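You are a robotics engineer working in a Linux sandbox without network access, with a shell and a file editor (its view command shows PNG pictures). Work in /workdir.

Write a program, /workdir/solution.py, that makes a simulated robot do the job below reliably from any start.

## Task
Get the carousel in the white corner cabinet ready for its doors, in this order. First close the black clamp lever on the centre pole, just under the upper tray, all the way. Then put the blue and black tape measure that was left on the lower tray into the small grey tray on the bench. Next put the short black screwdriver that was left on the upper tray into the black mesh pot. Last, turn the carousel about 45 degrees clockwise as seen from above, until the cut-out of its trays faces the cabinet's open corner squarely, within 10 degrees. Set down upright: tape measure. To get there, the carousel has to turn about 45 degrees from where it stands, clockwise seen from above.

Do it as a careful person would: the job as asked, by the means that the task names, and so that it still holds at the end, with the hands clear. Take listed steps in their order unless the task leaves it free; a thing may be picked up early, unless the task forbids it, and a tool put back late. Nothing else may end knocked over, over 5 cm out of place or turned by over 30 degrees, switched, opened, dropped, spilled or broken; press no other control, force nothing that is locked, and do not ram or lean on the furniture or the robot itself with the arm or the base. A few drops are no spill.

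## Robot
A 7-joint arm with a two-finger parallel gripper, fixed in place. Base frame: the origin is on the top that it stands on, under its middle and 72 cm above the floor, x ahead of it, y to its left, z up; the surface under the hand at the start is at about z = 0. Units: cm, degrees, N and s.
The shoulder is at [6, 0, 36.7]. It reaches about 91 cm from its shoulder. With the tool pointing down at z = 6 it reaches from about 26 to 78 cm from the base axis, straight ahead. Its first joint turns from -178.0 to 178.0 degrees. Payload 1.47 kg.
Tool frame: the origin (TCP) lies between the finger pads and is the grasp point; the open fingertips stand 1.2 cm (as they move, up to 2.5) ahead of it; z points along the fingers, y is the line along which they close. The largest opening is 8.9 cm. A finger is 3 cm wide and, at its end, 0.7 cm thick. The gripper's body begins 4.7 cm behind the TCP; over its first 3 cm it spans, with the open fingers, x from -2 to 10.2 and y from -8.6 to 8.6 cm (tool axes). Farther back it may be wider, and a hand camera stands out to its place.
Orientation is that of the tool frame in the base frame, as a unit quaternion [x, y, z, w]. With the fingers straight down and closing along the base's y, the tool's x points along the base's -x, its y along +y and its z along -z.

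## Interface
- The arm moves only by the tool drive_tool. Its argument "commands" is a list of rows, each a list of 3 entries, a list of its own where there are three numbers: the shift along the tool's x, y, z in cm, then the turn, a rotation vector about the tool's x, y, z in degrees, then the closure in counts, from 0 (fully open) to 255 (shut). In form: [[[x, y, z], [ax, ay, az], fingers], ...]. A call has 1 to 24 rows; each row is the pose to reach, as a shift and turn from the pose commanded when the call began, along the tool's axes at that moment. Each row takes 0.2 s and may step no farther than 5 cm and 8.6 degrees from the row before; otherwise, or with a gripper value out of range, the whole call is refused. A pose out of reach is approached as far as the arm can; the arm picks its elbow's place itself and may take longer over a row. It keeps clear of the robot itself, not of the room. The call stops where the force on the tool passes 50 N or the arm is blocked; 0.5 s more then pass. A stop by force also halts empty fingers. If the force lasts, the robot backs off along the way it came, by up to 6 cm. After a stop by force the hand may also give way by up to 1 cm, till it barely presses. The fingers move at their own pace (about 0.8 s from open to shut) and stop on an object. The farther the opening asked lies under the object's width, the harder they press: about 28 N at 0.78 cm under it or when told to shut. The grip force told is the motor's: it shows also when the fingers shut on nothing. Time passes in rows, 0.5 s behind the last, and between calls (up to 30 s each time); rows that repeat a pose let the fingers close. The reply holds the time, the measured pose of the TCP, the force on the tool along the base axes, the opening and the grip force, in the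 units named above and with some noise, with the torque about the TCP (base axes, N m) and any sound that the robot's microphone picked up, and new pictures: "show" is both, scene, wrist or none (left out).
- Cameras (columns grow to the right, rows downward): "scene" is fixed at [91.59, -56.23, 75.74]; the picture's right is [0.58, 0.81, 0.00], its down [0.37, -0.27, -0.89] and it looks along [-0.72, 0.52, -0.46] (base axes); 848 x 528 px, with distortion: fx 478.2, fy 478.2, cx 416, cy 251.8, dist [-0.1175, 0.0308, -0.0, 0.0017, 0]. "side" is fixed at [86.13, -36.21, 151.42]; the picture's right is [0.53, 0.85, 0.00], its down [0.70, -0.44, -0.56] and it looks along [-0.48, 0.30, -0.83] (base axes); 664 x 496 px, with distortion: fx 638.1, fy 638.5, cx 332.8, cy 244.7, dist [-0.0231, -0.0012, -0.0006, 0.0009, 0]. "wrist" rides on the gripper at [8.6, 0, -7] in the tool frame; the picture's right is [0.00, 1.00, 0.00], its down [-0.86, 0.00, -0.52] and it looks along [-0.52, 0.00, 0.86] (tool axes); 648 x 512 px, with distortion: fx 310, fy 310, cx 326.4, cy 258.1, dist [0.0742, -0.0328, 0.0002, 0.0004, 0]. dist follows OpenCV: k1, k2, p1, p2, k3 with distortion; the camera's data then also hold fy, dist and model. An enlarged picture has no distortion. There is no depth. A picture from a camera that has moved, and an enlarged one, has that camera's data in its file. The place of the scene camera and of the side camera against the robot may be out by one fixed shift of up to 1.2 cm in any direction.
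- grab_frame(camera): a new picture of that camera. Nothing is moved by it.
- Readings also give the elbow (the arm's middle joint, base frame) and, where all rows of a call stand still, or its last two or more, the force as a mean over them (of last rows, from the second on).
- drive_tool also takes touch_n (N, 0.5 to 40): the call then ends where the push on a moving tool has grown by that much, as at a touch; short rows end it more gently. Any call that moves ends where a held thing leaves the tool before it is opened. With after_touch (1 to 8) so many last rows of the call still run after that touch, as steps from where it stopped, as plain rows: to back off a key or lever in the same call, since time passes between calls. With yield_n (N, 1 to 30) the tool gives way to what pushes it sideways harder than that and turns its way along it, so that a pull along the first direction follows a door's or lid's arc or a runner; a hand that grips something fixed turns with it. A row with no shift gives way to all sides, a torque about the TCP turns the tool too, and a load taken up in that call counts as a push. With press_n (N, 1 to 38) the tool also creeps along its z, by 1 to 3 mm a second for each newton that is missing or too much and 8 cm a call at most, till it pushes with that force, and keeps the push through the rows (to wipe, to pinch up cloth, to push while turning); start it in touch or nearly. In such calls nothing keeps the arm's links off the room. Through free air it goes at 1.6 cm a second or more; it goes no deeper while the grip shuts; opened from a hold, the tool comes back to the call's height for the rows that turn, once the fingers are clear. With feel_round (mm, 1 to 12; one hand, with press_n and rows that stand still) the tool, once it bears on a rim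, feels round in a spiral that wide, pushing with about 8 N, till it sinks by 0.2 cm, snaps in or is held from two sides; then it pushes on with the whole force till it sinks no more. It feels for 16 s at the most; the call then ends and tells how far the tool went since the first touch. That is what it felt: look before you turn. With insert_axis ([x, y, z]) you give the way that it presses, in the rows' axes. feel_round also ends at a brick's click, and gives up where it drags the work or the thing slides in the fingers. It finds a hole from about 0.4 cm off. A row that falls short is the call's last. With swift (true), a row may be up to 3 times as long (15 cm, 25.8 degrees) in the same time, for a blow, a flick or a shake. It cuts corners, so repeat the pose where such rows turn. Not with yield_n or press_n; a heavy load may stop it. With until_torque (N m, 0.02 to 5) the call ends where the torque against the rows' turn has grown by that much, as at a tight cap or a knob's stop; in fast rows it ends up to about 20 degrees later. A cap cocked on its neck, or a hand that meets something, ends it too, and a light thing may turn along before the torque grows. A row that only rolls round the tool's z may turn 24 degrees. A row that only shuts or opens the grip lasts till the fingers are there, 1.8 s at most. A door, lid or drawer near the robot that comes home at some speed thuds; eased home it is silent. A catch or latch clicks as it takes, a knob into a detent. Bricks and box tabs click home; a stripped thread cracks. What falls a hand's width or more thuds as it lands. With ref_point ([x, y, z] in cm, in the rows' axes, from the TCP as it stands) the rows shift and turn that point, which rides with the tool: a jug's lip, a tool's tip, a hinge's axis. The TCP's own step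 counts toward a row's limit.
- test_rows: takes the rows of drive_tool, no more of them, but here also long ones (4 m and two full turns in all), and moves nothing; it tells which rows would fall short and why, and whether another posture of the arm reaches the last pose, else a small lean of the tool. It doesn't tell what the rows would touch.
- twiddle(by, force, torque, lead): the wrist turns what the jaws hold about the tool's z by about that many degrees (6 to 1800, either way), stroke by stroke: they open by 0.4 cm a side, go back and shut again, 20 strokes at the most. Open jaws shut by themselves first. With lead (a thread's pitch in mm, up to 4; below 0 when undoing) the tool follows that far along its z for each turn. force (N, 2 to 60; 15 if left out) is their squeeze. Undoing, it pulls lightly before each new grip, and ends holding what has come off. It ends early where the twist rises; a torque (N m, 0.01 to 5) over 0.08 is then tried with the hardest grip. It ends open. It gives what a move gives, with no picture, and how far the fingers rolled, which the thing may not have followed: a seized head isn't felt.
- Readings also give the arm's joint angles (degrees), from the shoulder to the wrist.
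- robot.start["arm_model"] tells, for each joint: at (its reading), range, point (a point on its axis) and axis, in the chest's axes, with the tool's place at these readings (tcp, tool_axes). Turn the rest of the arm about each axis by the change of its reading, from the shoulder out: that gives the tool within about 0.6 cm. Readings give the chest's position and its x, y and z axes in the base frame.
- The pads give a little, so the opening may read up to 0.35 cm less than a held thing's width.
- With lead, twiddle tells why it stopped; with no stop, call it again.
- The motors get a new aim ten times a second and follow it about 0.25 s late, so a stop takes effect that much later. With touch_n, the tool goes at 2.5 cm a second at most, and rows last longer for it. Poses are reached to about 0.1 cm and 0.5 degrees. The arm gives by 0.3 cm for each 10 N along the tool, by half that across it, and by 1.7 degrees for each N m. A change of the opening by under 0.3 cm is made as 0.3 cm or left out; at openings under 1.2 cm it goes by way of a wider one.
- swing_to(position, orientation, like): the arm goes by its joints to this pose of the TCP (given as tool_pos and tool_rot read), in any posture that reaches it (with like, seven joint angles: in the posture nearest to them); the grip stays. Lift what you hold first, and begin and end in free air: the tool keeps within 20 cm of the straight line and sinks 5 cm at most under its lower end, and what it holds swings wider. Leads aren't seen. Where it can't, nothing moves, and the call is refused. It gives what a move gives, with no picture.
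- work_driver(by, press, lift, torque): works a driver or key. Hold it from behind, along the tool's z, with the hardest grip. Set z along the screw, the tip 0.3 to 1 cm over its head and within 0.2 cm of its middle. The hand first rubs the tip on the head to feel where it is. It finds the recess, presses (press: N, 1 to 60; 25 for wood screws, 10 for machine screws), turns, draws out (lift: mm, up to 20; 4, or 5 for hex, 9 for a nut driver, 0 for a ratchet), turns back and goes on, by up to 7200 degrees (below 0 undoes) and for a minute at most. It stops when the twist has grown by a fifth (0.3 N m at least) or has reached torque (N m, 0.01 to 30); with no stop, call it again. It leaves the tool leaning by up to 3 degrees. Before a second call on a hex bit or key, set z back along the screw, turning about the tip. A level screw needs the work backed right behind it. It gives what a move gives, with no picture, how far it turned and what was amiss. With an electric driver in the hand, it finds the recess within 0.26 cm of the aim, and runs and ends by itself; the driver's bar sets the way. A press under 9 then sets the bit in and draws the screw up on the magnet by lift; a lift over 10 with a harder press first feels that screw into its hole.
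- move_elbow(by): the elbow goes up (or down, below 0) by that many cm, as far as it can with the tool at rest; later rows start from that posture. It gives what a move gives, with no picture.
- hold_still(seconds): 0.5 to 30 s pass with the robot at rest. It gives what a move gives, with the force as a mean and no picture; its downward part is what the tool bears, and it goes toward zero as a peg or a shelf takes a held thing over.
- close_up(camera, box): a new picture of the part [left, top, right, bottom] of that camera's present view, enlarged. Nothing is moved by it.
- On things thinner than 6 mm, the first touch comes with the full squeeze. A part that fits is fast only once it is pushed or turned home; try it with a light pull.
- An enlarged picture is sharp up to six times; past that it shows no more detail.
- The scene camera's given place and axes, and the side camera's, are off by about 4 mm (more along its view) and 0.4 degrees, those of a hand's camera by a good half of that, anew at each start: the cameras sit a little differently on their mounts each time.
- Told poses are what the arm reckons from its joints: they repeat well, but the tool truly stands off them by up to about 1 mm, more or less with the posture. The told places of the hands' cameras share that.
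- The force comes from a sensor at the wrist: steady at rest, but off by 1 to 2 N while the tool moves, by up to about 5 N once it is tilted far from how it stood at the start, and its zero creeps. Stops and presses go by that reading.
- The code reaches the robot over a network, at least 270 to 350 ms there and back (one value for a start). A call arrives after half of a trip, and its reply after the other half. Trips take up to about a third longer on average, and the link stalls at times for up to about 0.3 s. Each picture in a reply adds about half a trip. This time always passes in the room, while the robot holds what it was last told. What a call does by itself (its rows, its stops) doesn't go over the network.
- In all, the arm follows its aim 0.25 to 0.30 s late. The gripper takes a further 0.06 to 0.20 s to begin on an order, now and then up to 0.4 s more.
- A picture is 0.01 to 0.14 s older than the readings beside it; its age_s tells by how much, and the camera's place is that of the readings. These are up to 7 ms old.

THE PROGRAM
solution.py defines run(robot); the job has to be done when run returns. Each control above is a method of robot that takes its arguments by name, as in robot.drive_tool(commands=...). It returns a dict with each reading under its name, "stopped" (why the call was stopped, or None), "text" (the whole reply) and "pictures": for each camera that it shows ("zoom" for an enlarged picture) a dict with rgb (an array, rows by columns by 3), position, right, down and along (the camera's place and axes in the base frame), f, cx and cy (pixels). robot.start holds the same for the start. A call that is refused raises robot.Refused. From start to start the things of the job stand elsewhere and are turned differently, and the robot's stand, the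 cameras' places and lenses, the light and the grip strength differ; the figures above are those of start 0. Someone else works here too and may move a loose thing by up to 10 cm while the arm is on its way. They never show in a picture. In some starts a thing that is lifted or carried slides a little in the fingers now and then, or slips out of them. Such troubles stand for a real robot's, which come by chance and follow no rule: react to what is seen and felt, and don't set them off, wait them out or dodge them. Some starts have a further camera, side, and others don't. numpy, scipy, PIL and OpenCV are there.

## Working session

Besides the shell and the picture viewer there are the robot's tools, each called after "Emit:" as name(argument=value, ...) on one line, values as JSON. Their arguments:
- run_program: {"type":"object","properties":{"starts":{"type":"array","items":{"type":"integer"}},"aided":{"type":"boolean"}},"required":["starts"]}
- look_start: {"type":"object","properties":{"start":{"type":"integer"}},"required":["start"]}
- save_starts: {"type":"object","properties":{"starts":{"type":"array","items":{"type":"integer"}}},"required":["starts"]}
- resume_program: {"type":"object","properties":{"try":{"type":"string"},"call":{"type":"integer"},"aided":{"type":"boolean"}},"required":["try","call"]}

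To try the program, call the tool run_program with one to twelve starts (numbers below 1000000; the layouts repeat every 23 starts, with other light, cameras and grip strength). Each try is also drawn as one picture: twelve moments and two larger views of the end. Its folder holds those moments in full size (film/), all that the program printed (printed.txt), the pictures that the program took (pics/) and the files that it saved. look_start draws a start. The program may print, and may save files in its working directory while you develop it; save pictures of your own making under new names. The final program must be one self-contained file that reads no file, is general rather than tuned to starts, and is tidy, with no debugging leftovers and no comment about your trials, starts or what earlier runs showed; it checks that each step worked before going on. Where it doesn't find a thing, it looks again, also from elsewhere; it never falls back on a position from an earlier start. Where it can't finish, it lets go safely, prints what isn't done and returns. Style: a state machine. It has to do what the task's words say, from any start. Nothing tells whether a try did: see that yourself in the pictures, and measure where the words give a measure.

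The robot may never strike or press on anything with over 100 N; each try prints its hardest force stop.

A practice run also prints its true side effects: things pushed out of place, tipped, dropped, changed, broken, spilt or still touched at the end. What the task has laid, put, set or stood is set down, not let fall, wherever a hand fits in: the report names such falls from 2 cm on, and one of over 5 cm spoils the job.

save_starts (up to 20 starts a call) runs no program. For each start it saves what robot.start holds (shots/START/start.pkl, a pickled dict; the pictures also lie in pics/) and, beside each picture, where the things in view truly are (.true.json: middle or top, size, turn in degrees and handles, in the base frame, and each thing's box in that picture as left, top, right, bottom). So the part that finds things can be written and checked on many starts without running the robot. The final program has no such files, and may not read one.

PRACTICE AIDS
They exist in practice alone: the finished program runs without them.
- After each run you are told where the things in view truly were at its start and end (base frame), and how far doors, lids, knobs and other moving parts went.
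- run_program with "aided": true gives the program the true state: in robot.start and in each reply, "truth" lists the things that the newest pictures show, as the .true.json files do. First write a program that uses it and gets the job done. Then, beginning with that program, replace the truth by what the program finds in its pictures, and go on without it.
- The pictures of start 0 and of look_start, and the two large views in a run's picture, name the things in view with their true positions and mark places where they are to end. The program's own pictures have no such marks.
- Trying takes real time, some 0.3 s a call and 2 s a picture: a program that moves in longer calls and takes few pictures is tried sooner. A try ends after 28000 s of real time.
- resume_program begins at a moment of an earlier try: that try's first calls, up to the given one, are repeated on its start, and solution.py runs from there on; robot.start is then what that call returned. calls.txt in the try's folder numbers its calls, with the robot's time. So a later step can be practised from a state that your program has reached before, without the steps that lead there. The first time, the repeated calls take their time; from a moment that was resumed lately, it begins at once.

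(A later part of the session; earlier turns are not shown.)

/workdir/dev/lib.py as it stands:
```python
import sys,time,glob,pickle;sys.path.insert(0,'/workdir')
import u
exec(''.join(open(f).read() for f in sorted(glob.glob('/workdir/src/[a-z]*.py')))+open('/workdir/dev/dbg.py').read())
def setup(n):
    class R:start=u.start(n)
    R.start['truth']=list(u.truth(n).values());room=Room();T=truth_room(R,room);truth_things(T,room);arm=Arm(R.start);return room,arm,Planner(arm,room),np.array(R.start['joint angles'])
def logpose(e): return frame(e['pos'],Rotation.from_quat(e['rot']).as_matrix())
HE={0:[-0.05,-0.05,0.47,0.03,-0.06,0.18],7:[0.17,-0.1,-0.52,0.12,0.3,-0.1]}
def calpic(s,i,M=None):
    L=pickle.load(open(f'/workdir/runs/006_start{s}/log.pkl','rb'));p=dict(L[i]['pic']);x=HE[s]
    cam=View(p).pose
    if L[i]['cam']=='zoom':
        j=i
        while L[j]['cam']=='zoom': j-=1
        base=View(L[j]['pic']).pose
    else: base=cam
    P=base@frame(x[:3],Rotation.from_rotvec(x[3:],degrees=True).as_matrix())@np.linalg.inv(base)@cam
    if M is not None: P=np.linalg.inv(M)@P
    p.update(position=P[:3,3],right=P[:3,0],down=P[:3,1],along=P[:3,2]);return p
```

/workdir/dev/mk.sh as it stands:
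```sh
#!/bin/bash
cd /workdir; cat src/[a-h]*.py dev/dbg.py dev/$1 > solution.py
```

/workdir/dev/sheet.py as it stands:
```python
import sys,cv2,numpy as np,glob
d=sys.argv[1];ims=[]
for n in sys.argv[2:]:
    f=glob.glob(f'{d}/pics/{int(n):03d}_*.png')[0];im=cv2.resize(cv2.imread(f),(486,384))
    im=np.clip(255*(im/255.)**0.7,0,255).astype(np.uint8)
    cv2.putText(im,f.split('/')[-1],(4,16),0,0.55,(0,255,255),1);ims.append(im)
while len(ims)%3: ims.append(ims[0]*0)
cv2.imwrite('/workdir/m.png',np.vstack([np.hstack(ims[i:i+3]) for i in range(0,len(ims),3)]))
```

View /workdir/m.png

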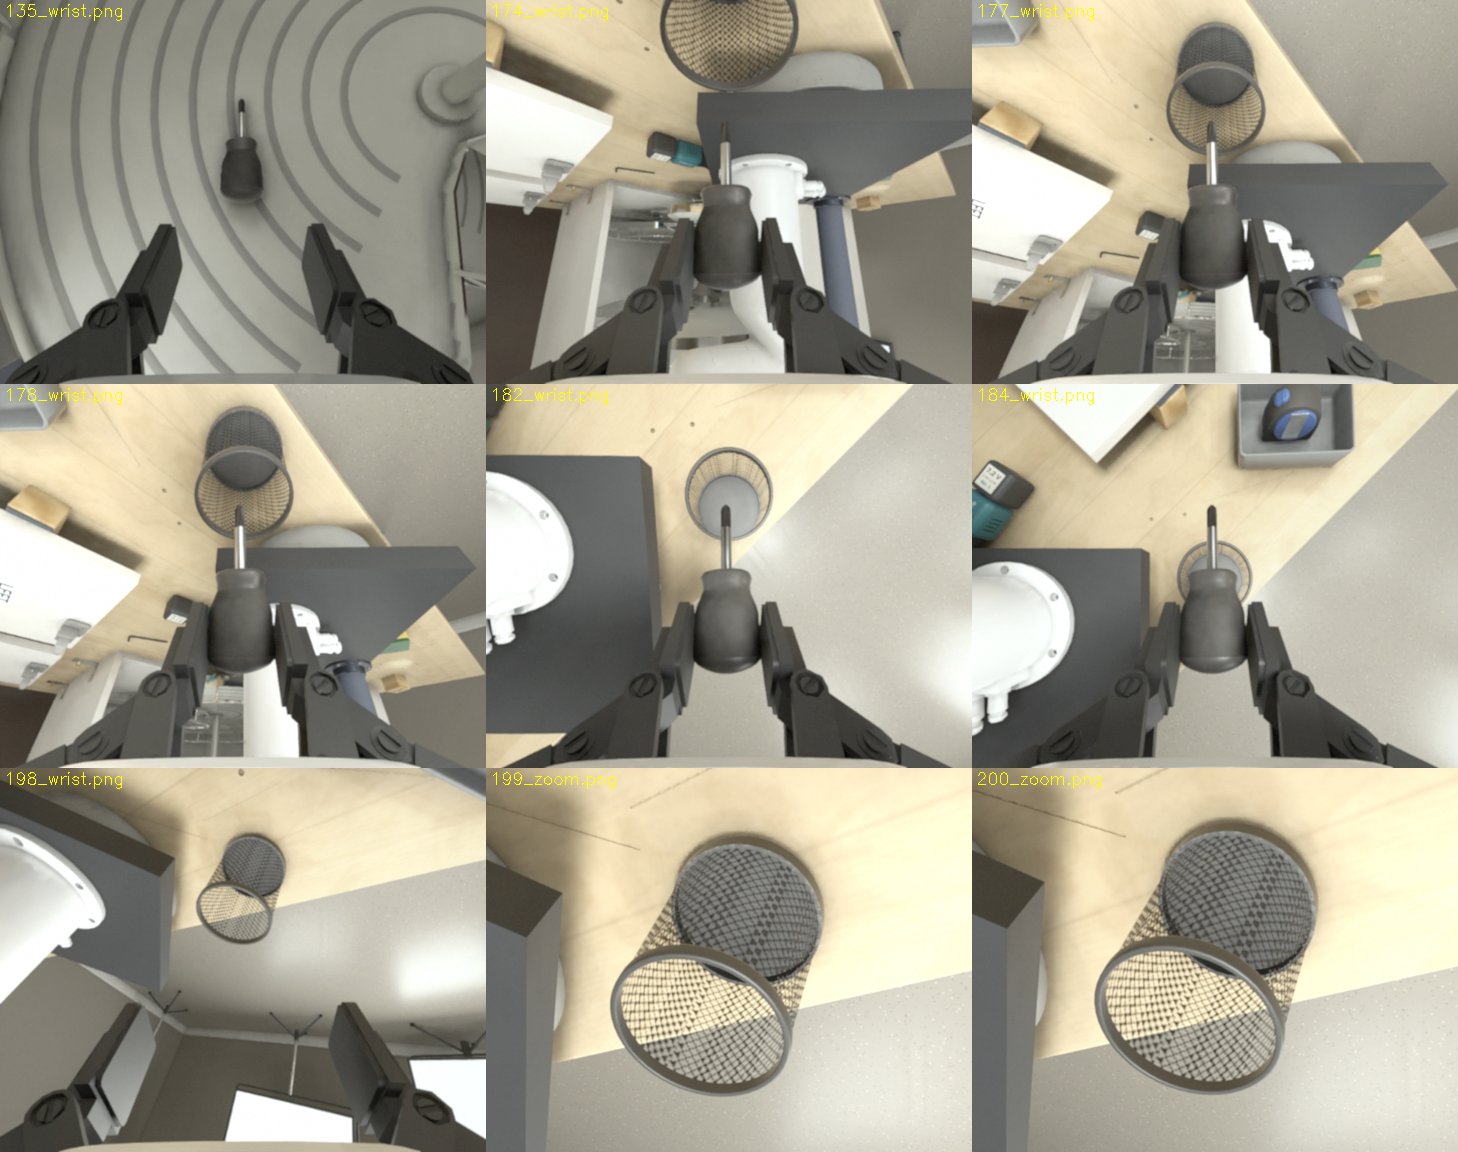

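```bash
cd /workdir; cat runs/024_start66/pics/178_wrist.json; echo; cat runs/024_start66/pics/200_zoom.json; echo; cat dev/v27.py | head -40; cat dev/u.py
```

```text
{"position": [10.79, -31.74, 26.95], "right": [-1.0, -0.0005, 0.0004], "down": [0.0, 0.6377, 0.7703], "along": [-0.0007, 0.7703, -0.6377], "f": 310.0, "cx": 326.4, "cy": 258.1, "fy": 310.0, "dist": [0.0742, -0.0328, 0.0002, 0.0004, 0], "model": "radial", "age_s": 0.05}
{"position": [30.04, -20.91, 26.92], "right": [0.2973, -0.9194, -0.2573], "down": [-0.498, -0.3792, 0.7799], "along": [-0.8146, -0.1037, -0.5707], "f": 775.8, "cx": 325.1, "cy": 492.5, "age_s": 0.021}
# tape search on all logged wrist pictures: best true score/err and best false score
from lib import *
np.set_printoptions(precision=2,suppress=True,linewidth=200)
name=sys.argv[1];key=NAMES[name];rows=[]
for r in sorted(glob.glob(sys.argv[2])):
    n=int(r.split('start')[1]);room,arm,pl,q=setup(n)
    L=pickle.load(open(r+'/log.pkl','rb'));seen=[]
    for i,e in enumerate(L):
        if e['cam']!='wrist' or 'pos' not in e or e['w']<6: continue
        if any(np.linalg.norm(np.array(e['pos'])-p)<1 for p in seen): continue
        seen.append(np.array(e['pos']))
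        T={t['name']:t for t in e['truth'] or []}
        if 'carousel' in T: room.turn=T['carousel']['now']
        v=View(e['pic']);fb=finger_balls(e['w']);v.hide(np.column_stack([to_base(logpose(e),fb[:,:3]),fb[:,3]+.35]))
        F=Finder(name,v);fits=F.search(room,LEVELS,v.eye+30*v.pose[:3,2],55);fits=[F.refine(f) for f in fits[:4]]
        P=truth_pose(T[key],name) if key in T else None
        err=[np.linalg.norm(f[:3,3]-P[:3,3]) if P is not None else 99 for f in fits];sc=[F.score(f) for f in fits]
        tr=[(round(s,2),round(x,2),k+100*(fits[k][2,2]<.9)) for k,(s,x) in enumerate(zip(sc,err)) if x<1.5][:1];fa=[(round(s,2),round(x),f[:3,3].round().tolist()) for s,x,f in zip(sc,err,fits) if x>=1.5][:1]
        vis=F.shares_in_sight(P[None])[0] if P is not None else 0
        rows.append((r[8:],i,vis,P[2,3] if P is not None else -1,np.linalg.norm(P[:3,3]-v.eye) if P is not None else 0,tr[0] if tr else (0,9,9),fa[0] if fa else (0,0,0)))
f=lambda x:str(x).replace('np.float64','')
for lo,hi in((30,50),(10,16),(0,6)):
    R=[x for x in rows if x[2]>.9 and lo<x[3]<hi and 14<x[4]<50]
    print('z',lo,'scores',np.sort([x[5][0] for x in R]));print('  err',np.sort([x[5][1] for x in R]));print('  notfirst',f([(x[0],x[1]) for x in R if x[5][2]>0]))
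print('false',f(sorted([(x[6],x[0],x[1]) for x in rows if x[6][1]>6],reverse=True)[:8]))
import pickle,json,numpy as np,cv2,glob,os
from scipy.spatial.transform import Rotation as R
np.set_printoptions(precision=2,suppress=True,linewidth=170)
def start(s): return pickle.load(open(f'/workdir/shots/{s}/start.pkl','rb'))
def truth(s):
    T={}
    for f in glob.glob(f'/workdir/shots/{s}/pics/*.true.json'):
        for t in json.load(open(f))['things']: T[t['name']]=t
    return T
def cab(s):
    C=truth(s%23)['carousel'];P=np.array(C['pivot'][:2]);h=np.array(C['handles'])[:,:2].mean(0)-P
    a=round((np.degrees(np.arctan2(h[1],h[0]))-45)/45)*45
    M=np.eye(4);M[:3,:3]=R.from_euler('z',a,degrees=True).as_matrix();M[:2,3]=P
    return M
def loadpic(f):
    c=json.load(open(f[:-4]+'.json'))
    for k in ('position','right','down','along','dist'):
        if k in c:c[k]=np.array(c[k],float)
    c['rgb']=cv2.imread(f)[:,:,::-1].copy();return c
def tocab(c,M):
    c=dict(c);Ri=M[:3,:3].T
    c['position']=Ri@(c['position']-M[:3,3])
    for k in('right','down','along'):c[k]=Ri@c[k]
    return c
def proj(c,P):
    v=np.asarray(P,float)-c['position'];z=v@c['along'];z=np.where(z<1e-3,np.nan,z)
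    x=v@c['right']/z;y=v@c['down']/z
    if 'dist' in c:
        k1,k2,p1,p2,k3=c['dist'];r2=x*x+y*y;r2=np.where(r2>2.2,np.nan,r2);g=1+r2*(k1+r2*(k2+r2*k3))
        x,y=x*g+2*p1*x*y+p2*(r2+2*x*x),y*g+p1*(r2+2*y*y)+2*p2*x*y
    return np.stack([c['cx']+c['f']*x,c['cy']+c.get('fy',c['f'])*y],-1)
def ray(c,uv):
    K=np.array([[c['f'],0,c['cx']],[0,c.get('fy',c['f']),c['cy']],[0,0,1]])
    n=cv2.undistortPoints(np.array(uv,float).reshape(-1,1,2),K,np.array(c.get('dist',np.zeros(5)),float)).reshape(-1,2)
    d=n[:,:1]*c['right']+n[:,1:]*c['down']+c['along'];return d/np.linalg.norm(d,axis=1,keepdims=True)
def onz(c,uv,z):
    d=ray(c,uv);return c['position']+d*((z-c['position'][2])/d[:,2:])
def tri(obs):
    A=np.zeros((3,3));b=np.zeros(3)
    for c,uv in obs:
        d=ray(c,uv)[0];Q=np.eye(3)-np.outer(d,d);A+=Q;b+=Q@c['position']
    p=np.linalg.solve(A,b);return p,[np.round(proj(c,p)-uv,1) for c,uv in obs]
def plane(c,o,a,b,ra,rb,res,grid=10,gamma=0.8):
    A,B=np.meshgrid(np.arange(ra[0],ra[1],res),np.arange(rb[1],rb[0],-res))
    uv=np.nan_to_num(proj(c,np.array(o)+A[...,None]*np.array(a)+B[...,None]*np.array(b)),nan=-9).astype(np.float32)
    im=cv2.remap(c['rgb'][:,:,::-1].copy(),uv[...,0],uv[...,1],cv2.INTER_LINEAR)
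    im=(255*(im/255.)**gamma).astype(np.uint8)
    if grid:
        o2=im.copy()
        for x in np.arange(np.ceil(ra[0]/grid)*grid,ra[1],grid):
            i=int(round((x-ra[0])/res));cv2.line(o2,(i,0),(i,9999),(0,255,255),1);cv2.putText(im,'%g'%x,(i+2,12),0,.45,(0,0,255),1);cv2.putText(o2,'%g'%x,(i+2,12),0,.45,(0,0,255),1)
        for y in np.arange(np.ceil(rb[0]/grid)*grid,rb[1],grid):
            i=int(round((rb[1]-y)/res));cv2.line(o2,(0,i),(9999,i),(0,255,255),1);cv2.putText(im,'%g'%y,(2,i-2),0,.45,(0,0,255),1);cv2.putText(o2,'%g'%y,(2,i-2),0,.45,(0,0,255),1)
        im=cv2.addWeighted(im,.7,o2,.3,0)
    return im
def top(c,z,rx,ry,res,**k): return plane(c,[0,0,z],[1,0,0],[0,1,0],rx,ry,res,**k)
def mont(ims,n,f,size=None):
    if size: ims=[cv2.resize(i,size,interpolation=cv2.INTER_AREA) for i in ims]
    ims=list(ims)
    while len(ims)%n: ims.append(ims[0]*0)
    cv2.imwrite(f,np.vstack([np.hstack(ims[i:i+n]) for i in range(0,len(ims),n)]))
```

```bash
cd /workdir; bash dev/mk.sh run.py; python dev/sheet.py runs/024_start65 $(ls runs/024_start65/pics | grep wrist.png | cut -c1-3 | awk '$1>110 && $1<175' | head -9); grep -n "" runs/024_start65/printed.txt | head -3
```

```text
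1:lever: survey
2:lever: find_things
3:lever: check_lever
```

Emit:
run_program(starts=[65,66,67,70,73], aided=true)

```text
start 65: the program ran to its end; ended at 328 s after 184 calls; force stops 0; side effects: none; picture: runs/025_start65/film.png
truly, at the start (base frame, cm): tray clamp lever middle [14.2, 63.0, 30.8], turned to 70.0 degrees (shut 0.0, open 70.0); tape measure middle [20.4, 38.0, 12.7], turned -66.0 degrees; grey fittings tray top [26.0, -34.1, 0.3], turned -46.0 degrees; stubby screwdriver middle [20.0, 51.1, 42.6], turned 125.0 degrees; pen pot middle [19.8, -15.7, 4.9], turned 112.0 degrees; carousel middle [18.8, 71.3, 16.2], turned to 45.0 degrees (shut 0.0, open 360.0); upper left door holder middle [24.1, 48.3, 82.1], turned to 18.0 degrees (shut 0.0, open 19.0)
truly, at the end (base frame, cm): tray clamp lever middle [16.7, 69.5, 31.4], turned to 0.0 degrees (shut 0.0, open 70.0); tape measure middle [25.6, -34.5, 3.7], turned 43.0 degrees; grey fittings tray top [26.0, -34.1, 0.3], turned -46.0 degrees; stubby screwdriver middle [18.9, -16.3, 5.0], turned -8.0 degrees; pen pot middle [19.7, -15.7, 4.9], turned 112.0 degrees; carousel middle [21.0, 72.4, 16.2], turned to 0.1 degrees (shut 0.0, open 360.0); upper left door holder middle [8.2, 51.7, 82.1], turned to 0.2 degrees (shut 0.0, open 19.0); upper right door holder middle [34.3, 51.7, 82.1], turned to 0.2 degrees (shut 0.0, open 19.0)
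truly, parts that move: tray clamp lever turns from 0 (shut) to 70 (open) degrees: 70 at the start, 0 to 70 on the way, 0 at the end; carousel turns from 0 (shut) to 360 (open) degrees: 45 at the start, 0.1 to 45 on the way, 0.1 at the end; upper left door holder turns from 0 (shut) to 19 (open) degrees: 18 at the start, 0.2 to 18 on the way, 0.2 at the end; upper carousel tray slides from 0 (shut) to 120 (open) mm: -70 at the start, -70 to -70 on the way, -70 at the end; screwdriver reverse button slides from 0 (shut) to 3 (open) mm: -0 at the start, -0 to -0 on the way, -0 at the end; lower left door holder turns from 0 (shut) to 19 (open) degrees: 18 at the start, 0.2 to 18 on the way, 0.2 at the end; screwdriver forward button slides from 0 (shut) to 3 (open) mm: -0 at the start, -0 to -0 on the way, -0 at the end; screwdriver bit holder turns from 0 (shut) to 360 (open) degrees: 0 at the start, 0 to 0 on the way, 0 at the end
    inhand [-0.16  0.03  0.76] !!! slid
  setback: the held thing left the fingers
The job is done.

start 66: the program ran to its end; ended at 325 s after 185 calls; force stops 0; side effects: none; picture: runs/025_start66/film.png
truly, at the start (base frame, cm): tray clamp lever middle [14.2, 63.0, 30.8], turned to 70.0 degrees (shut 0.0, open 70.0); tape measure middle [17.2, 57.4, 12.7], turned 150.0 degrees; grey fittings tray top [32.4, -31.5, 0.3], turned -179.0 degrees; stubby screwdriver middle [7.1, 56.4, 42.6], turned 118.0 degrees; pen pot middle [10.6, -20.8, 4.9], turned 125.0 degrees; carousel middle [18.9, 71.3, 16.2], turned to 45.0 degrees (shut 0.0, open 360.0); upper left door holder middle [24.2, 48.3, 82.1], turned to 18.0 degrees (shut 0.0, open 19.0)
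truly, at the end (base frame, cm): tray clamp lever middle [16.7, 69.5, 31.4], turned to 0.0 degrees (shut 0.0, open 70.0); tape measure middle [32.5, -31.4, 3.7], turned 92.0 degrees; stubby screwdriver middle [11.0, -19.8, 5.1], turned -118.0 degrees; pen pot middle [10.6, -20.8, 4.9], turned 125.0 degrees; carousel middle [21.0, 72.4, 16.2], turned to 0.1 degrees (shut 0.0, open 360.0); upper left door holder middle [8.2, 51.7, 82.1], turned to 0.2 degrees (shut 0.0, open 19.0); upper right door holder middle [34.3, 51.7, 82.1], turned to 0.2 degrees (shut 0.0, open 19.0)
truly, parts that move: tray clamp lever turns from 0 (shut) to 70 (open) degrees: 70 at the start, 0 to 70 on the way, 0 at the end; carousel turns from 0 (shut) to 360 (open) degrees: 45 at the start, 0.1 to 45 on the way, 0.1 at the end; upper left door holder turns from 0 (shut) to 19 (open) degrees: 18 at the start, 0.2 to 18 on the way, 0.2 at the end; upper carousel tray slides from 0 (shut) to 120 (open) mm: -70 at the start, -70 to -70 on the way, -70 at the end; screwdriver reverse button slides from 0 (shut) to 3 (open) mm: -0 at the start, -0 to -0 on the way, -0 at the end; lower left door holder turns from 0 (shut) to 19 (open) degrees: 18 at the start, 0.2 to 18 on the way, 0.2 at the end; screwdriver bit holder turns from 0 (shut) to 360 (open) degrees: 0 at the start, 0 to 0 on the way, 0 at the end; lower right door holder turns from 0 (shut) to 19 (open) degrees: 18 at the start, 18 to 18 on the way, 18 at the end
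The job is done.

start 67: the program ran to its end; ended at 345 s after 208 calls; force stops 0; side effects: none; picture: runs/025_start67/film.png
truly, at the start (base frame, cm): tray clamp lever middle [21.2, 55.9, 30.8], turned to 70.0 degrees (shut 0.0, open 70.0); tape measure middle [17.9, 42.0, 12.7], turned -61.0 degrees; grey fittings tray top [36.2, -31.9, 0.3], turned -101.0 degrees; stubby screwdriver middle [22.0, 45.4, 42.6], turned 132.0 degrees; pen pot middle [17.4, -16.5, 4.9], turned -169.0 degrees; carousel middle [25.9, 64.3, 16.2], turned to 45.0 degrees (shut 0.0, open 360.0); upper left door holder middle [31.2, 41.2, 82.1], turned to 18.0 degrees (shut 0.0, open 19.0)
truly, at the end (base frame, cm): tray clamp lever middle [23.8, 62.5, 31.4], turned to 0.0 degrees (shut 0.0, open 70.0); tape measure middle [36.2, -31.8, 3.7], turned -102.0 degrees; grey fittings tray top [36.2, -31.9, 0.3], turned -101.0 degrees; stubby screwdriver middle [18.0, -16.5, 5.1], turned -179.0 degrees; pen pot middle [17.5, -16.5, 4.9], turned -169.0 degrees; carousel middle [28.0, 65.3, 16.2], turned to 0.1 degrees (shut 0.0, open 360.0); upper left door holder middle [15.2, 44.6, 82.1], turned to 0.1 degrees (shut 0.0, open 19.0); upper right door holder middle [41.4, 44.7, 82.1], turned to 0.1 degrees (shut 0.0, open 19.0)
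truly, parts that move: tray clamp lever turns from 0 (shut) to 70 (open) degrees: 70 at the start, 0 to 70 on the way, 0 at the end; carousel turns from 0 (shut) to 360 (open) degrees: 45 at the start, 0.1 to 45 on the way, 0.1 at the end; upper left door holder turns from 0 (shut) to 19 (open) degrees: 18 at the start, 0.1 to 18 on the way, 0.1 at the end; upper right door holder turns from 0 (shut) to 19 (open) degrees: 18 at the start, 0.1 to 18 on the way, 0.1 at the end; screwdriver reverse button slides from 0 (shut) to 3 (open) mm: -0 at the start, -0 to -0 on the way, -0 at the end; screwdriver forward button slides from 0 (shut) to 3 (open) mm: -0 at the start, -0 to -0 on the way, -0 at the end; screwdriver bit holder turns from 0 (shut) to 360 (open) degrees: 0 at the start, 0 to 0 on the way, 0 at the end; lower left door holder turns from 0 (shut) to 19 (open) degrees: 18 at the start, 0.1 to 18 on the way, 0.1 at the end
    inhand [-0.56  0.02  0.47] !!! slid
  setback: the driver has slid between the fingers
    inhand [-3.94  0.06 -4.77] !!! slid
  setback: the driver has slid between the fingers
  #146 REFUSED swing_to it found no way there; nothing moved
  setback: swing_to was refused: it found no way there; nothing moved
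    inhand [-1.12  0.08 -2.41] !!! slid
  setback: the driver has slid between the fingers
The job is done.

start 70: the program ran to its end; ended at 372 s after 204 calls; force stops 0; side effects: none; picture: runs/025_start70/film.png
truly, at the start (base frame, cm): tray clamp lever middle [21.3, 55.9, 30.8], turned to 70.0 degrees (shut 0.0, open 70.0); tape measure middle [27.2, 28.7, 12.7], turned 118.0 degrees; grey fittings tray top [35.1, -39.3, 0.3], turned -160.0 degrees; stubby screwdriver middle [15.4, 41.4, 42.6], turned 62.0 degrees; pen pot middle [19.6, -26.2, 4.9], turned 43.0 degrees; carousel middle [25.9, 64.3, 16.2], turned to 45.0 degrees (shut 0.0, open 360.0); upper left door holder middle [31.2, 41.2, 82.1], turned to 18.0 degrees (shut 0.0, open 19.0)
truly, at the end (base frame, cm): tray clamp lever middle [23.8, 62.5, 31.4], turned to 0.0 degrees (shut 0.0, open 70.0); tape measure middle [35.0, -39.2, 3.7], turned 20.0 degrees; grey fittings tray top [35.1, -39.3, 0.3], turned -160.0 degrees; stubby screwdriver middle [18.8, -26.5, 5.2], turned 29.0 degrees; pen pot middle [19.5, -26.2, 4.9], turned 43.0 degrees; carousel middle [28.1, 65.3, 16.2], turned to 0.1 degrees (shut 0.0, open 360.0); upper left door holder middle [15.3, 44.6, 82.1], turned to 0.2 degrees (shut 0.0, open 19.0)
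truly, parts that move: tray clamp lever turns from 0 (shut) to 70 (open) degrees: 70 at the start, 0 to 70 on the way, 0 at the end; carousel turns from 0 (shut) to 360 (open) degrees: 45 at the start, 0.1 to 45 on the way, 0.1 at the end; upper left door holder turns from 0 (shut) to 19 (open) degrees: 18 at the start, 0.2 to 18 on the way, 0.2 at the end; upper carousel tray slides from 0 (shut) to 120 (open) mm: -70 at the start, -70 to -70 on the way, -70 at the end; upper right door holder turns from 0 (shut) to 19 (open) degrees: 18 at the start, 0.2 to 18 on the way, 0.2 at the end; screwdriver reverse button slides from 0 (shut) to 3 (open) mm: -0 at the start, -0 to -0 on the way, -0 at the end; screwdriver forward button slides from 0 (shut) to 3 (open) mm: -0 at the start, -0 to -0 on the way, -0 at the end; screwdriver bit holder turns from 0 (shut) to 360 (open) degrees: 0 at the start, 0 to 0 on the way, 0 at the end
  setback: the driver is not where it was
The job is done.

start 73: the program ran to its end; ended at 335 s after 190 calls; force stops 0; side effects: none; picture: runs/025_start73/film.png
truly, at the start (base frame, cm): tray clamp lever middle [14.2, 63.0, 30.8], turned to 70.0 degrees (shut 0.0, open 70.0); tape measure middle [10.1, 45.4, 12.7], turned 169.0 degrees; grey fittings tray top [35.0, -33.1, 0.3], turned -145.0 degrees; stubby screwdriver middle [11.9, 53.2, 42.6], turned 104.0 degrees; pen pot middle [18.3, -22.3, 4.9], turned -67.0 degrees; carousel middle [18.8, 71.3, 16.2], turned to 45.0 degrees (shut 0.0, open 360.0); upper left door holder middle [24.1, 48.3, 82.1], turned to 18.0 degrees (shut 0.0, open 19.0)
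truly, at the end (base frame, cm): tray clamp lever middle [16.7, 69.5, 31.4], turned to 0.0 degrees (shut 0.0, open 70.0); tape measure middle [36.7, -35.2, 3.7], turned 36.0 degrees; grey fittings tray top [35.0, -33.1, 0.3], turned -145.0 degrees; stubby screwdriver middle [17.3, -22.4, 5.2], turned -11.0 degrees; pen pot middle [18.3, -22.3, 4.9], turned -67.0 degrees; carousel middle [21.0, 72.4, 16.2], turned to 0.2 degrees (shut 0.0, open 360.0); upper left door holder middle [8.2, 51.7, 82.1], turned to 0.2 degrees (shut 0.0, open 19.0); upper right door holder middle [34.3, 51.7, 82.1], turned to 0.2 degrees (shut 0.0, open 19.0)
truly, parts that move: tray clamp lever turns from 0 (shut) to 70 (open) degrees: 70 at the start, -0 to 70 on the way, 0 at the end; carousel turns from 0 (shut) to 360 (open) degrees: 45 at the start, 0.2 to 45 on the way, 0.2 at the end; upper left door holder turns from 0 (shut) to 19 (open) degrees: 18 at the start, 0.2 to 18 on the way, 0.2 at the end; upper right door holder turns from 0 (shut) to 19 (open) degrees: 18 at the start, 0.2 to 18 on the way, 0.2 at the end; upper carousel tray slides from 0 (shut) to 120 (open) mm: -70 at the start, -70 to -70 on the way, -70 at the end; screwdriver reverse button slides from 0 (shut) to 3 (open) mm: -0 at the start, -0 to -0 on the way, -0 at the end; lower left door holder turns from 0 (shut) to 19 (open) degrees: 18 at the start, 0.2 to 18 on the way, 0.2 at the end; screwdriver forward button slides from 0 (shut) to 3 (open) mm: -0 at the start, -0 to -0 on the way, -0 at the end
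The job is done.
```

```bash
cd /workdir/runs; grep -n -A75 "driver: place" 025_start67/full.txt | grep -v " swing " | cut -c1-170 | head -60; echo ------; grep -n -B3 -A22 "inhand.*slid" 025_start65/full.txt | cut -c1-190
```

```text
128:driver: place
149-  #131 drive 214.6 6 [18.09, -16.8, 22.65] F [0.1, 0.0, -1.0] w 3.43 24.1  
150-    spot pot [ 17.3 -16.4   0. ] 0 score 0.61 err [-0.06  0.05  0.  ] yaw 0.0 tilt 0
151-    inhand [-0.01  0.08 -0.01] 
152-    changed [-8.1  0.   6.5  0.  69.8  0. ]
153-  setback: the driver has slid between the fingers
154:driver: place
157-  #137 drive 223.9 4 [13.96, -22.23, 25.71] F [0.0, 0.1, -0.8] w 3.41 24.0  
158-    spot pot [ 17.3 -16.6   0. ] 0 score 0.58 err [-0.08 -0.09  0.  ] yaw 0.0 tilt 0
159-    inhand [-3.94  0.06 -4.77] !!! slid
160-    changed [  4.2   0.    1.9   0.  -11.6  -0. ]
161-  setback: the driver has slid between the fingers
162:driver: place
169-  #146 REFUSED swing_to it found no way there; nothing moved
170-  setback: swing_to was refused: it found no way there; nothing moved
171:driver: place
180-  #156 drive 250.6 4 [12.32, -18.5, 26.11] F [0.0, 0.1, -1.3] w 3.41 24.0  
181-    spot pot [ 17.4 -16.5   0. ] 0 score 0.74 err [-0.02 -0.01  0.  ] yaw 0.0 tilt 0
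182-    inhand [-1.12  0.08 -2.41] !!! slid
183-    changed [  5.7  -0.    2.4   0.  -53.9   0. ]
184-  setback: the driver has slid between the fingers
185:driver: place
191-  #165 drive 263.5 4 [16.44, -16.47, 22.91] F [0.0, 0.2, -1.0] w 3.41 23.8  
192-    spot pot [ 17.4 -16.5   0. ] 0 score 0.70 err [ 0.02 -0.01  0.  ] yaw 0.0 tilt 0
193-    inhand [ 0.32  0.08 -0.35] 
194-    changed None
195-  #168 drive 266.7 5 [16.42, -16.48, 22.82] F [0.2, 0.2, -1.0] w 3.41 24.0  
196-  #169 drive 267.9 2 [16.42, -16.5, 22.83] F [0.1, 0.1, -1.1] w 3.41 24.0  
197-  #170 drive 272.9 21 [16.37, -16.52, 12.95] F [0.1, 0.0, -0.8] w 3.41 23.7  
198-  #171 drive 276.1 12 [16.46, -16.54, 11.42] F [-0.1, 0.3, -0.9] w 3.41 24.0  
199-  #172 drive 277.7 1 [16.48, -16.55, 11.4] F [0.1, 0.2, -0.2] w 4.16 0.1  
200-  #173 hold_ 279.1 0 [16.48, -16.54, 11.4] F [0.1, 0.0, -0.2] w 4.16 0.1  
201-  #174 drive 281.3 7 [16.51, -16.56, 12.86] F [0.1, 0.1, -0.2] w 4.16 0.1  
202-  #175 hold_ 282.6 0 [16.51, -16.56, 12.85] F [0.2, 0.0, -0.1] w 4.16 0.1  
203-  #176 drive 285.8 12 [16.35, -16.47, 22.86] F [0.1, 0.2, -0.3] w 4.16 0.1  
204-driver: check_placed
207-  #179 drive 291.4 1 [23.83, -7.15, 22.83] F [0.2, 0.0, -0.5] w 8.89 0.2  
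208-    in pot True
209-turn: check_turn
216-    study True
217-    cab [28.22 62.29] yaw -89.80 turn 43.50 mount [ 0.11  0.03 -0.28 -0.06 -0.   -0.1 ] true [28.3, 62.2] 44.0
218-turn: turn_carousel
219-  #190 drive 304.8 1 [25.87, 21.08, 61.18] F [-0.1, 0.5, -0.2] w 4.05 0.2  
224-  #195 drive 315.7 6 [35.47, 36.08, 45.76] F [0.2, 0.1, 0.0] w 4.05 0.1  
225-  #196 drive 317.1 1 [35.43, 36.1, 45.76] F [0.1, 0.2, -0.5] w 1.32 0.0  
226-  #197 drive 323.4 24 [22.23, 35.87, 45.79] F [0.2, 0.2, -0.3] w 1.32 0.0  
227-  #198 drive 325.5 6 [19.28, 36.65, 45.86] F [-1.9, 2.1, -0.4] w 1.36 1.4  
228-  #199 drive 331.1 24 [15.44, 38.32, 45.77] F [0.2, 0.3, -0.2] w 1.32 0.1  
229-  #200 drive 332.3 2 [15.09, 38.57, 45.76] F [0.2, 0.0, -0.4] w 1.32 0.1  
230-  #201 drive 333.7 1 [15.12, 38.56, 45.78] F [0.2, 0.3, -0.4] w 4.05 0.1  
231-  #202 drive 335.7 6 [15.13, 38.56, 52.82] F [0.1, 0.3, -0.2] w 4.05 0.0  
232-turn: check_turn
237-  #207 drive 344.4 1 [22.53, 30.92, 67.32] F [-0.1, 0.4, -0.3] w 8.89 0.0  
238-    study True
239-    cab [28.21 62.3 ] yaw -89.80 turn -0.50 mount [ 0.11  0.02 -0.28 -0.06 -0.   -0.1 ] true [28.3, 62.2] 0.1
240-The job is done.
------
97-  #82 swing 139.8 [-114, 78, 86, 137, -102, 120, 156] dev 3.5 [26.49, -33.86, 13.87] 3.19 [-0.6, -0.9, -2.7]  
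98-  #84 drive 142.6 7 [36.47, -33.88, 16.95] F [-0.2, -0.7, -2.6] w 3.19 25.5  
99-    spot bin [ 26.  -34.1   0. ] 134 score 0.90 err [-0.01 -0.04  0.  ] yaw -0.5 tilt None
100:    inhand [-0.16  0.03  0.76] !!! slid
101-    changed None
102-  #87 drive 147.3 8 [26.52, -33.85, 13.84] F [-0.4, -1.1, -2.5] w 3.19 25.1  
103-  #88 drive 148.7 2 [26.42, -33.67, 13.78] F [-0.7, -0.7, -2.9] w 3.19 24.4  
104-  #89 drive 152.9 16 [26.47, -33.71, 6.45] F [0.0, -0.6, -2.8] w 3.19 25.2  
105-  #90 drive 155.1 19 [26.41, -33.71, 5.79] F [-0.6, -1.1, -2.8] w 3.19 25.3 stopped in row 7: the force on the tool changed by as much a 
106-  #91 drive 156.6 1 [26.41, -33.73, 5.81] F [-0.7, -1.0, 0.1] w 4.65 0.1  
107-  #92 drive 159.4 10 [26.48, -33.69, 13.78] F [-0.4, -0.4, -0.1] w 4.65 0.1  
108-tape: check_placed
109-  #93 swing 161.6 [-109, 76, 99, 128, -80, 115, 118] dev 3.5 [33.62, -27.81, 20.48] 4.65 [-0.4, -0.6, -0.4]  
110-  #94 drive 163.0 1 [33.6, -27.82, 20.45] F [-0.5, -0.8, -0.4] w 8.87 0.0  
111-    in bin True
112-    spot tape [ 25.3 -34.5   3.4] 42 score 0.73 err [-0.27  0.05 -0.35] yaw -0.7 tilt 1
113-driver: pick
114-  #98 swing 170.8 [-99, 61, 122, 124, -32, 90, 17] dev 0.5 [41.13, 1.88, 39.57] 8.87 [0.4, 0.1, -0.4]  
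115-  #99 swing 172.9 [-94, 56, 134, 122, -9, 79, -33] dev 1.9 [35.79, 17.5, 51.06] 8.87 [-0.1, 0.4, -0.5]  
116-  #100 swing 175.0 [-89, 50, 146, 120, 14, 69, -84] dev 4.1 [24.93, 29.86, 61.94] 8.87 [0.2, 0.0, -0.5]  
117-    study True
118-    cab [21.2  69.17] yaw -89.93 turn 44.00 mount [-0.08  0.04 -0.06 -0.15  0.34 -0.07] true [21.2, 69.3] 44.4
119-    spot driver [19.9 51.1 42.2] 124 score 0.84 err [ 0.06 -0.04  0.  ] yaw -0.2 tilt 0
120-    grasp w 3.5 twist 0 flat False lean 32 cam 1.0 staged False 2.1s
121-  #103 drive 181.0 1 [24.96, 29.83, 61.9] F [0.4, -0.1, -0.6] w 6.48 0.0  
122-  #104 swing 182.7 [-79, 15, 139, 107, 20, 71, -68] dev 7.2 [24.48, 44.21, 51.05] 6.48 [-0.2, 0.3, -0.6]  
```

```bash
cd /workdir/runs; grep -h -B1 -A1 "inhand" 02[0-5]*/full.txt 01[6-9]*/full.txt | grep -E "inhand|changed" | paste - - | awk '{$1=$1};1' | sort | awk '/slid|changed \[/' ; grep -h "inhand" 02[0-5]*/full.txt 01[6-9]*/full.txt | wc -l
```

```text
inhand [ 0.34 0.02 -0.79] !!! slid changed None
inhand [ 0.61 -0.1 0.77] !!! slid inhand [-0.44 -0.28 -0.27]
inhand [-0.01 0.08 -0.01] changed [-8.1 0. 6.5 0. 69.8 0. ]
inhand [-0.16 0.03 0.76] !!! slid changed None
inhand [-0.56 0.02 0.47] !!! slid changed None
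inhand [-0.66 0.04 0.19] !!! slid changed None
inhand [-0.68 0.02 0.23] !!! slid changed None
inhand [-1.12 0.08 -2.41] !!! slid changed [ 5.7 -0. 2.4 0. -53.9 0. ]
inhand [-3.94 0.06 -4.77] !!! slid changed [ 4.2 0. 1.9 0. -11.6 -0. ]
inhand [0.29 0.06 0.74] !!! slid changed None
inhand [2.5 0.05 1.66] !!! slid inhand [ 0.09 -0.03 0.03]
56
```

```bash
cd /workdir; for s in 65 67 73; do echo == $s; grep -v swing runs/024_start$s/calls.txt | sed -n '32,62p' | awk '{printf "%s:%s ",$1,$4}'; echo; ls runs/024_start$s/pics | grep png | sed 's/.png//' | tail -32 | tr '\n' ' '; echo; done; grep -l "inhand \[2.5" runs/*/full.txt
```

```text
== 65
83:drive_tool 84:grab_frame 85:grab_frame 86:drive_tool 87:drive_tool 88:drive_tool 89:drive_tool 90:drive_tool 91:drive_tool 93:drive_tool 94:grab_frame 95:close_up 96:close_up 102:grab_frame 103:close_up 104:drive_tool 109:grab_frame 110:drive_tool 111:drive_tool 112:drive_tool 113:drive_tool 117:drive_tool 118:grab_frame 119:close_up 120:drive_tool 123:grab_frame 124:drive_tool 125:drive_tool 126:drive_tool 129:grab_frame 130:drive_tool 
025_wrist 028_wrist 029_zoom 055_wrist 056_zoom 057_wrist 058_zoom 065_wrist 102_wrist 105_wrist 106_wrist 117_wrist 118_zoom 119_zoom 126_wrist 127_zoom 135_wrist 145_wrist 146_zoom 151_wrist 158_wrist 172_wrist 173_zoom 178_wrist 225_wrist 227_wrist 229_wrist 242_wrist 243_zoom 244_zoom 251_wrist 275_wrist 
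== 67
88:grab_frame 89:drive_tool 90:drive_tool 91:drive_tool 92:drive_tool 93:drive_tool 94:drive_tool 96:drive_tool 97:grab_frame 98:close_up 99:close_up 102:grab_frame 103:close_up 104:drive_tool 107:grab_frame 108:drive_tool 109:drive_tool 110:drive_tool 111:drive_tool 113:drive_tool 114:grab_frame 115:close_up 116:drive_tool 118:grab_frame 119:drive_tool 120:drive_tool 121:drive_tool 144:grab_frame 145:drive_tool 146:grab_frame 147:grab_frame 
016_wrist 017_zoom 018_wrist 019_zoom 023_wrist 024_zoom 025_wrist 057_wrist 058_zoom 059_wrist 060_zoom 070_wrist 106_wrist 108_wrist 109_wrist 121_wrist 122_zoom 123_zoom 126_wrist 127_zoom 132_wrist 141_wrist 142_zoom 145_wrist 174_wrist 176_wrist 177_wrist 191_wrist 192_zoom 193_zoom 198_wrist 218_wrist 
== 73
85:drive_tool 86:grab_frame 87:grab_frame 88:drive_tool 89:drive_tool 90:drive_tool 91:drive_tool 92:drive_tool 93:drive_tool 95:drive_tool 96:grab_frame 97:close_up 98:close_up 103:grab_frame 104:close_up 105:drive_tool 108:grab_frame 109:drive_tool 110:drive_tool 111:drive_tool 112:drive_tool 116:drive_tool 117:grab_frame 118:close_up 119:drive_tool 121:grab_frame 122:drive_tool 123:drive_tool 124:drive_tool 148:grab_frame 149:drive_tool 
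018_wrist 019_zoom 023_wrist 024_zoom 025_wrist 028_wrist 029_zoom 059_wrist 060_zoom 061_wrist 062_zoom 069_wrist 104_wrist 106_wrist 107_wrist 119_wrist 120_zoom 121_zoom 127_wrist 128_zoom 133_wrist 143_wrist 145_zoom 148_wrist 179_wrist 181_wrist 182_wrist 196_wrist 197_zoom 198_zoom 204_wrist 225_wrist 
runs/017_start4/full.txt
```

```bash
cd /workdir; cat > dev/sheet.py <<'E'
import sys,cv2,numpy as np,glob
ims=[];d=None
for n in sys.argv[1:]:
    if not n.isdigit(): d=n;continue
    f=glob.glob(f'/workdir/runs/{d}/pics/{int(n):03d}_*.png')[0];im=cv2.resize(cv2.imread(f),(400,316),interpolation=cv2.INTER_AREA)
    im=np.clip(255*(im/255.)**0.7,0,255).astype(np.uint8)
    cv2.putText(im,d[4:]+' '+f.split('/')[-1][:-4],(4,16),0,0.55,(0,255,255),1);ims.append(im)
while len(ims)%3: ims.append(ims[0]*0)
cv2.imwrite('/workdir/m.png',np.vstack([np.hstack(ims[i:i+3]) for i in range(0,len(ims),3)]))
E
python dev/sheet.py 024_start65 135 145 151 024_start67 132 141 145 024_start73 133 143 148; grep -B22 -A14 "inhand \[2.5" runs/017_start4/full.txt | cut -c1-150 | grep -v swing
```

```text
  #47 drive 82.3 1 [28.8, 26.46, 25.32] F [-0.5, -1.3, 1.5] w 6.19 0.1  
    spot tape [10.1 45.4 12.8] 169 score 0.89 err [0.12 0.04 0.05] yaw 1.1 tilt 1
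  #52 drive 93.8 8 [10.86, 45.22, 13.93] F [-0.5, -1.1, 0.7] w 6.19 0.1  
  #53 drive 95.2 1 [10.85, 45.23, 13.93] F [-0.4, -1.0, 0.8] w 3.19 27.7  
  #54 drive 97.0 4 [10.82, 45.32, 15.88] F [0.1, -1.2, 0.8] w 3.19 28.2  
tape: place
  #67 drive 121.5 7 [35.48, -43.55, 16.84] F [0.0, -0.6, -2.2] w 3.19 28.2  
    spot bin [ 35.2 -32.9   0. ] 36 score 0.89 err [0.16 0.2  0.  ] yaw 1.0 tilt None
    inhand [2.5  0.05 1.66] !!! slid
  #69 drive 124.6 8 [35.34, -33.57, 13.74] F [-0.5, -0.7, -1.5] w 3.19 27.4  
  #70 drive 125.8 2 [35.62, -33.53, 13.77] F [-0.6, -1.2, -1.8] w 3.19 27.4  
  #71 drive 129.9 16 [35.54, -33.46, 6.26] F [-0.5, -0.9, -1.4] w 3.19 28.4  
  #72 drive 134.2 18 [35.58, -33.51, 4.14] F [-0.5, -1.2, -1.7] w 3.19 27.7 stopped in row 17: the force on the tool changed by as much  
  #73 drive 135.6 1 [35.59, -33.51, 4.16] F [-0.6, -1.0, 1.2] w 4.63 0.0  
  #74 drive 138.9 12 [35.52, -33.45, 13.72] F [-0.6, -1.0, 1.2] w 4.63 0.2  
tape: check_placed
  #76 drive 142.6 1 [43.52, -38.89, 20.19] F [-0.3, -0.4, 0.3] w 8.88 0.1  
    in bin False
    spot tape [ 35.2 -32.9   3. ] 126 score -0.01 err [ 1.35 -2.04 -0.81] yaw 177.1 tilt 101
tape: pick
```

View /workdir/m.png

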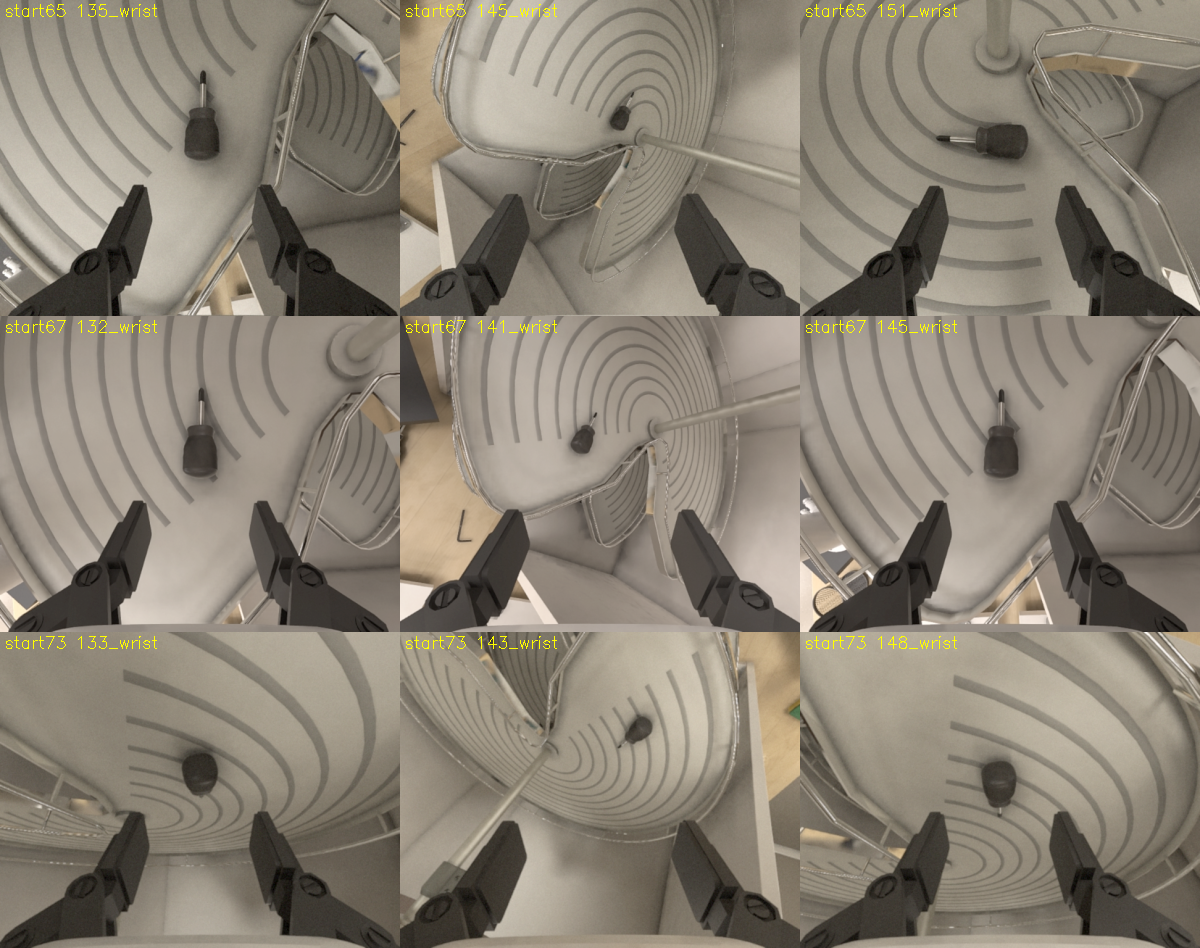

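```bash
cd /workdir; ls runs/024_start70/pics | grep png | sed 's/.png//' | sed -n '20,70p' | tr '\n' ' '; python dev/sheet.py 024_start70 $(ls runs/024_start70/pics | grep wrist.png | cut -c1-3 | awk '$1>58' | head -15)
```

```text
059_wrist 060_zoom 061_zoom 064_wrist 065_zoom 072_wrist 106_wrist 108_wrist 109_wrist 121_wrist 122_zoom 123_zoom 125_wrist 126_zoom 128_zoom 130_wrist 131_zoom 136_wrist 142_wrist 143_zoom 144_zoom 147_wrist 148_zoom 149_zoom 152_wrist 153_zoom 154_zoom 158_wrist 159_zoom 160_zoom 162_wrist 164_zoom 165_zoom 168_wrist 169_zoom 170_zoom 176_wrist 177_zoom 178_zoom 180_wrist 182_zoom 183_zoom 185_wrist 186_zoom 187_zoom 190_wrist 191_zoom 192_zoom 195_wrist 196_zoom 197_zoom 
```

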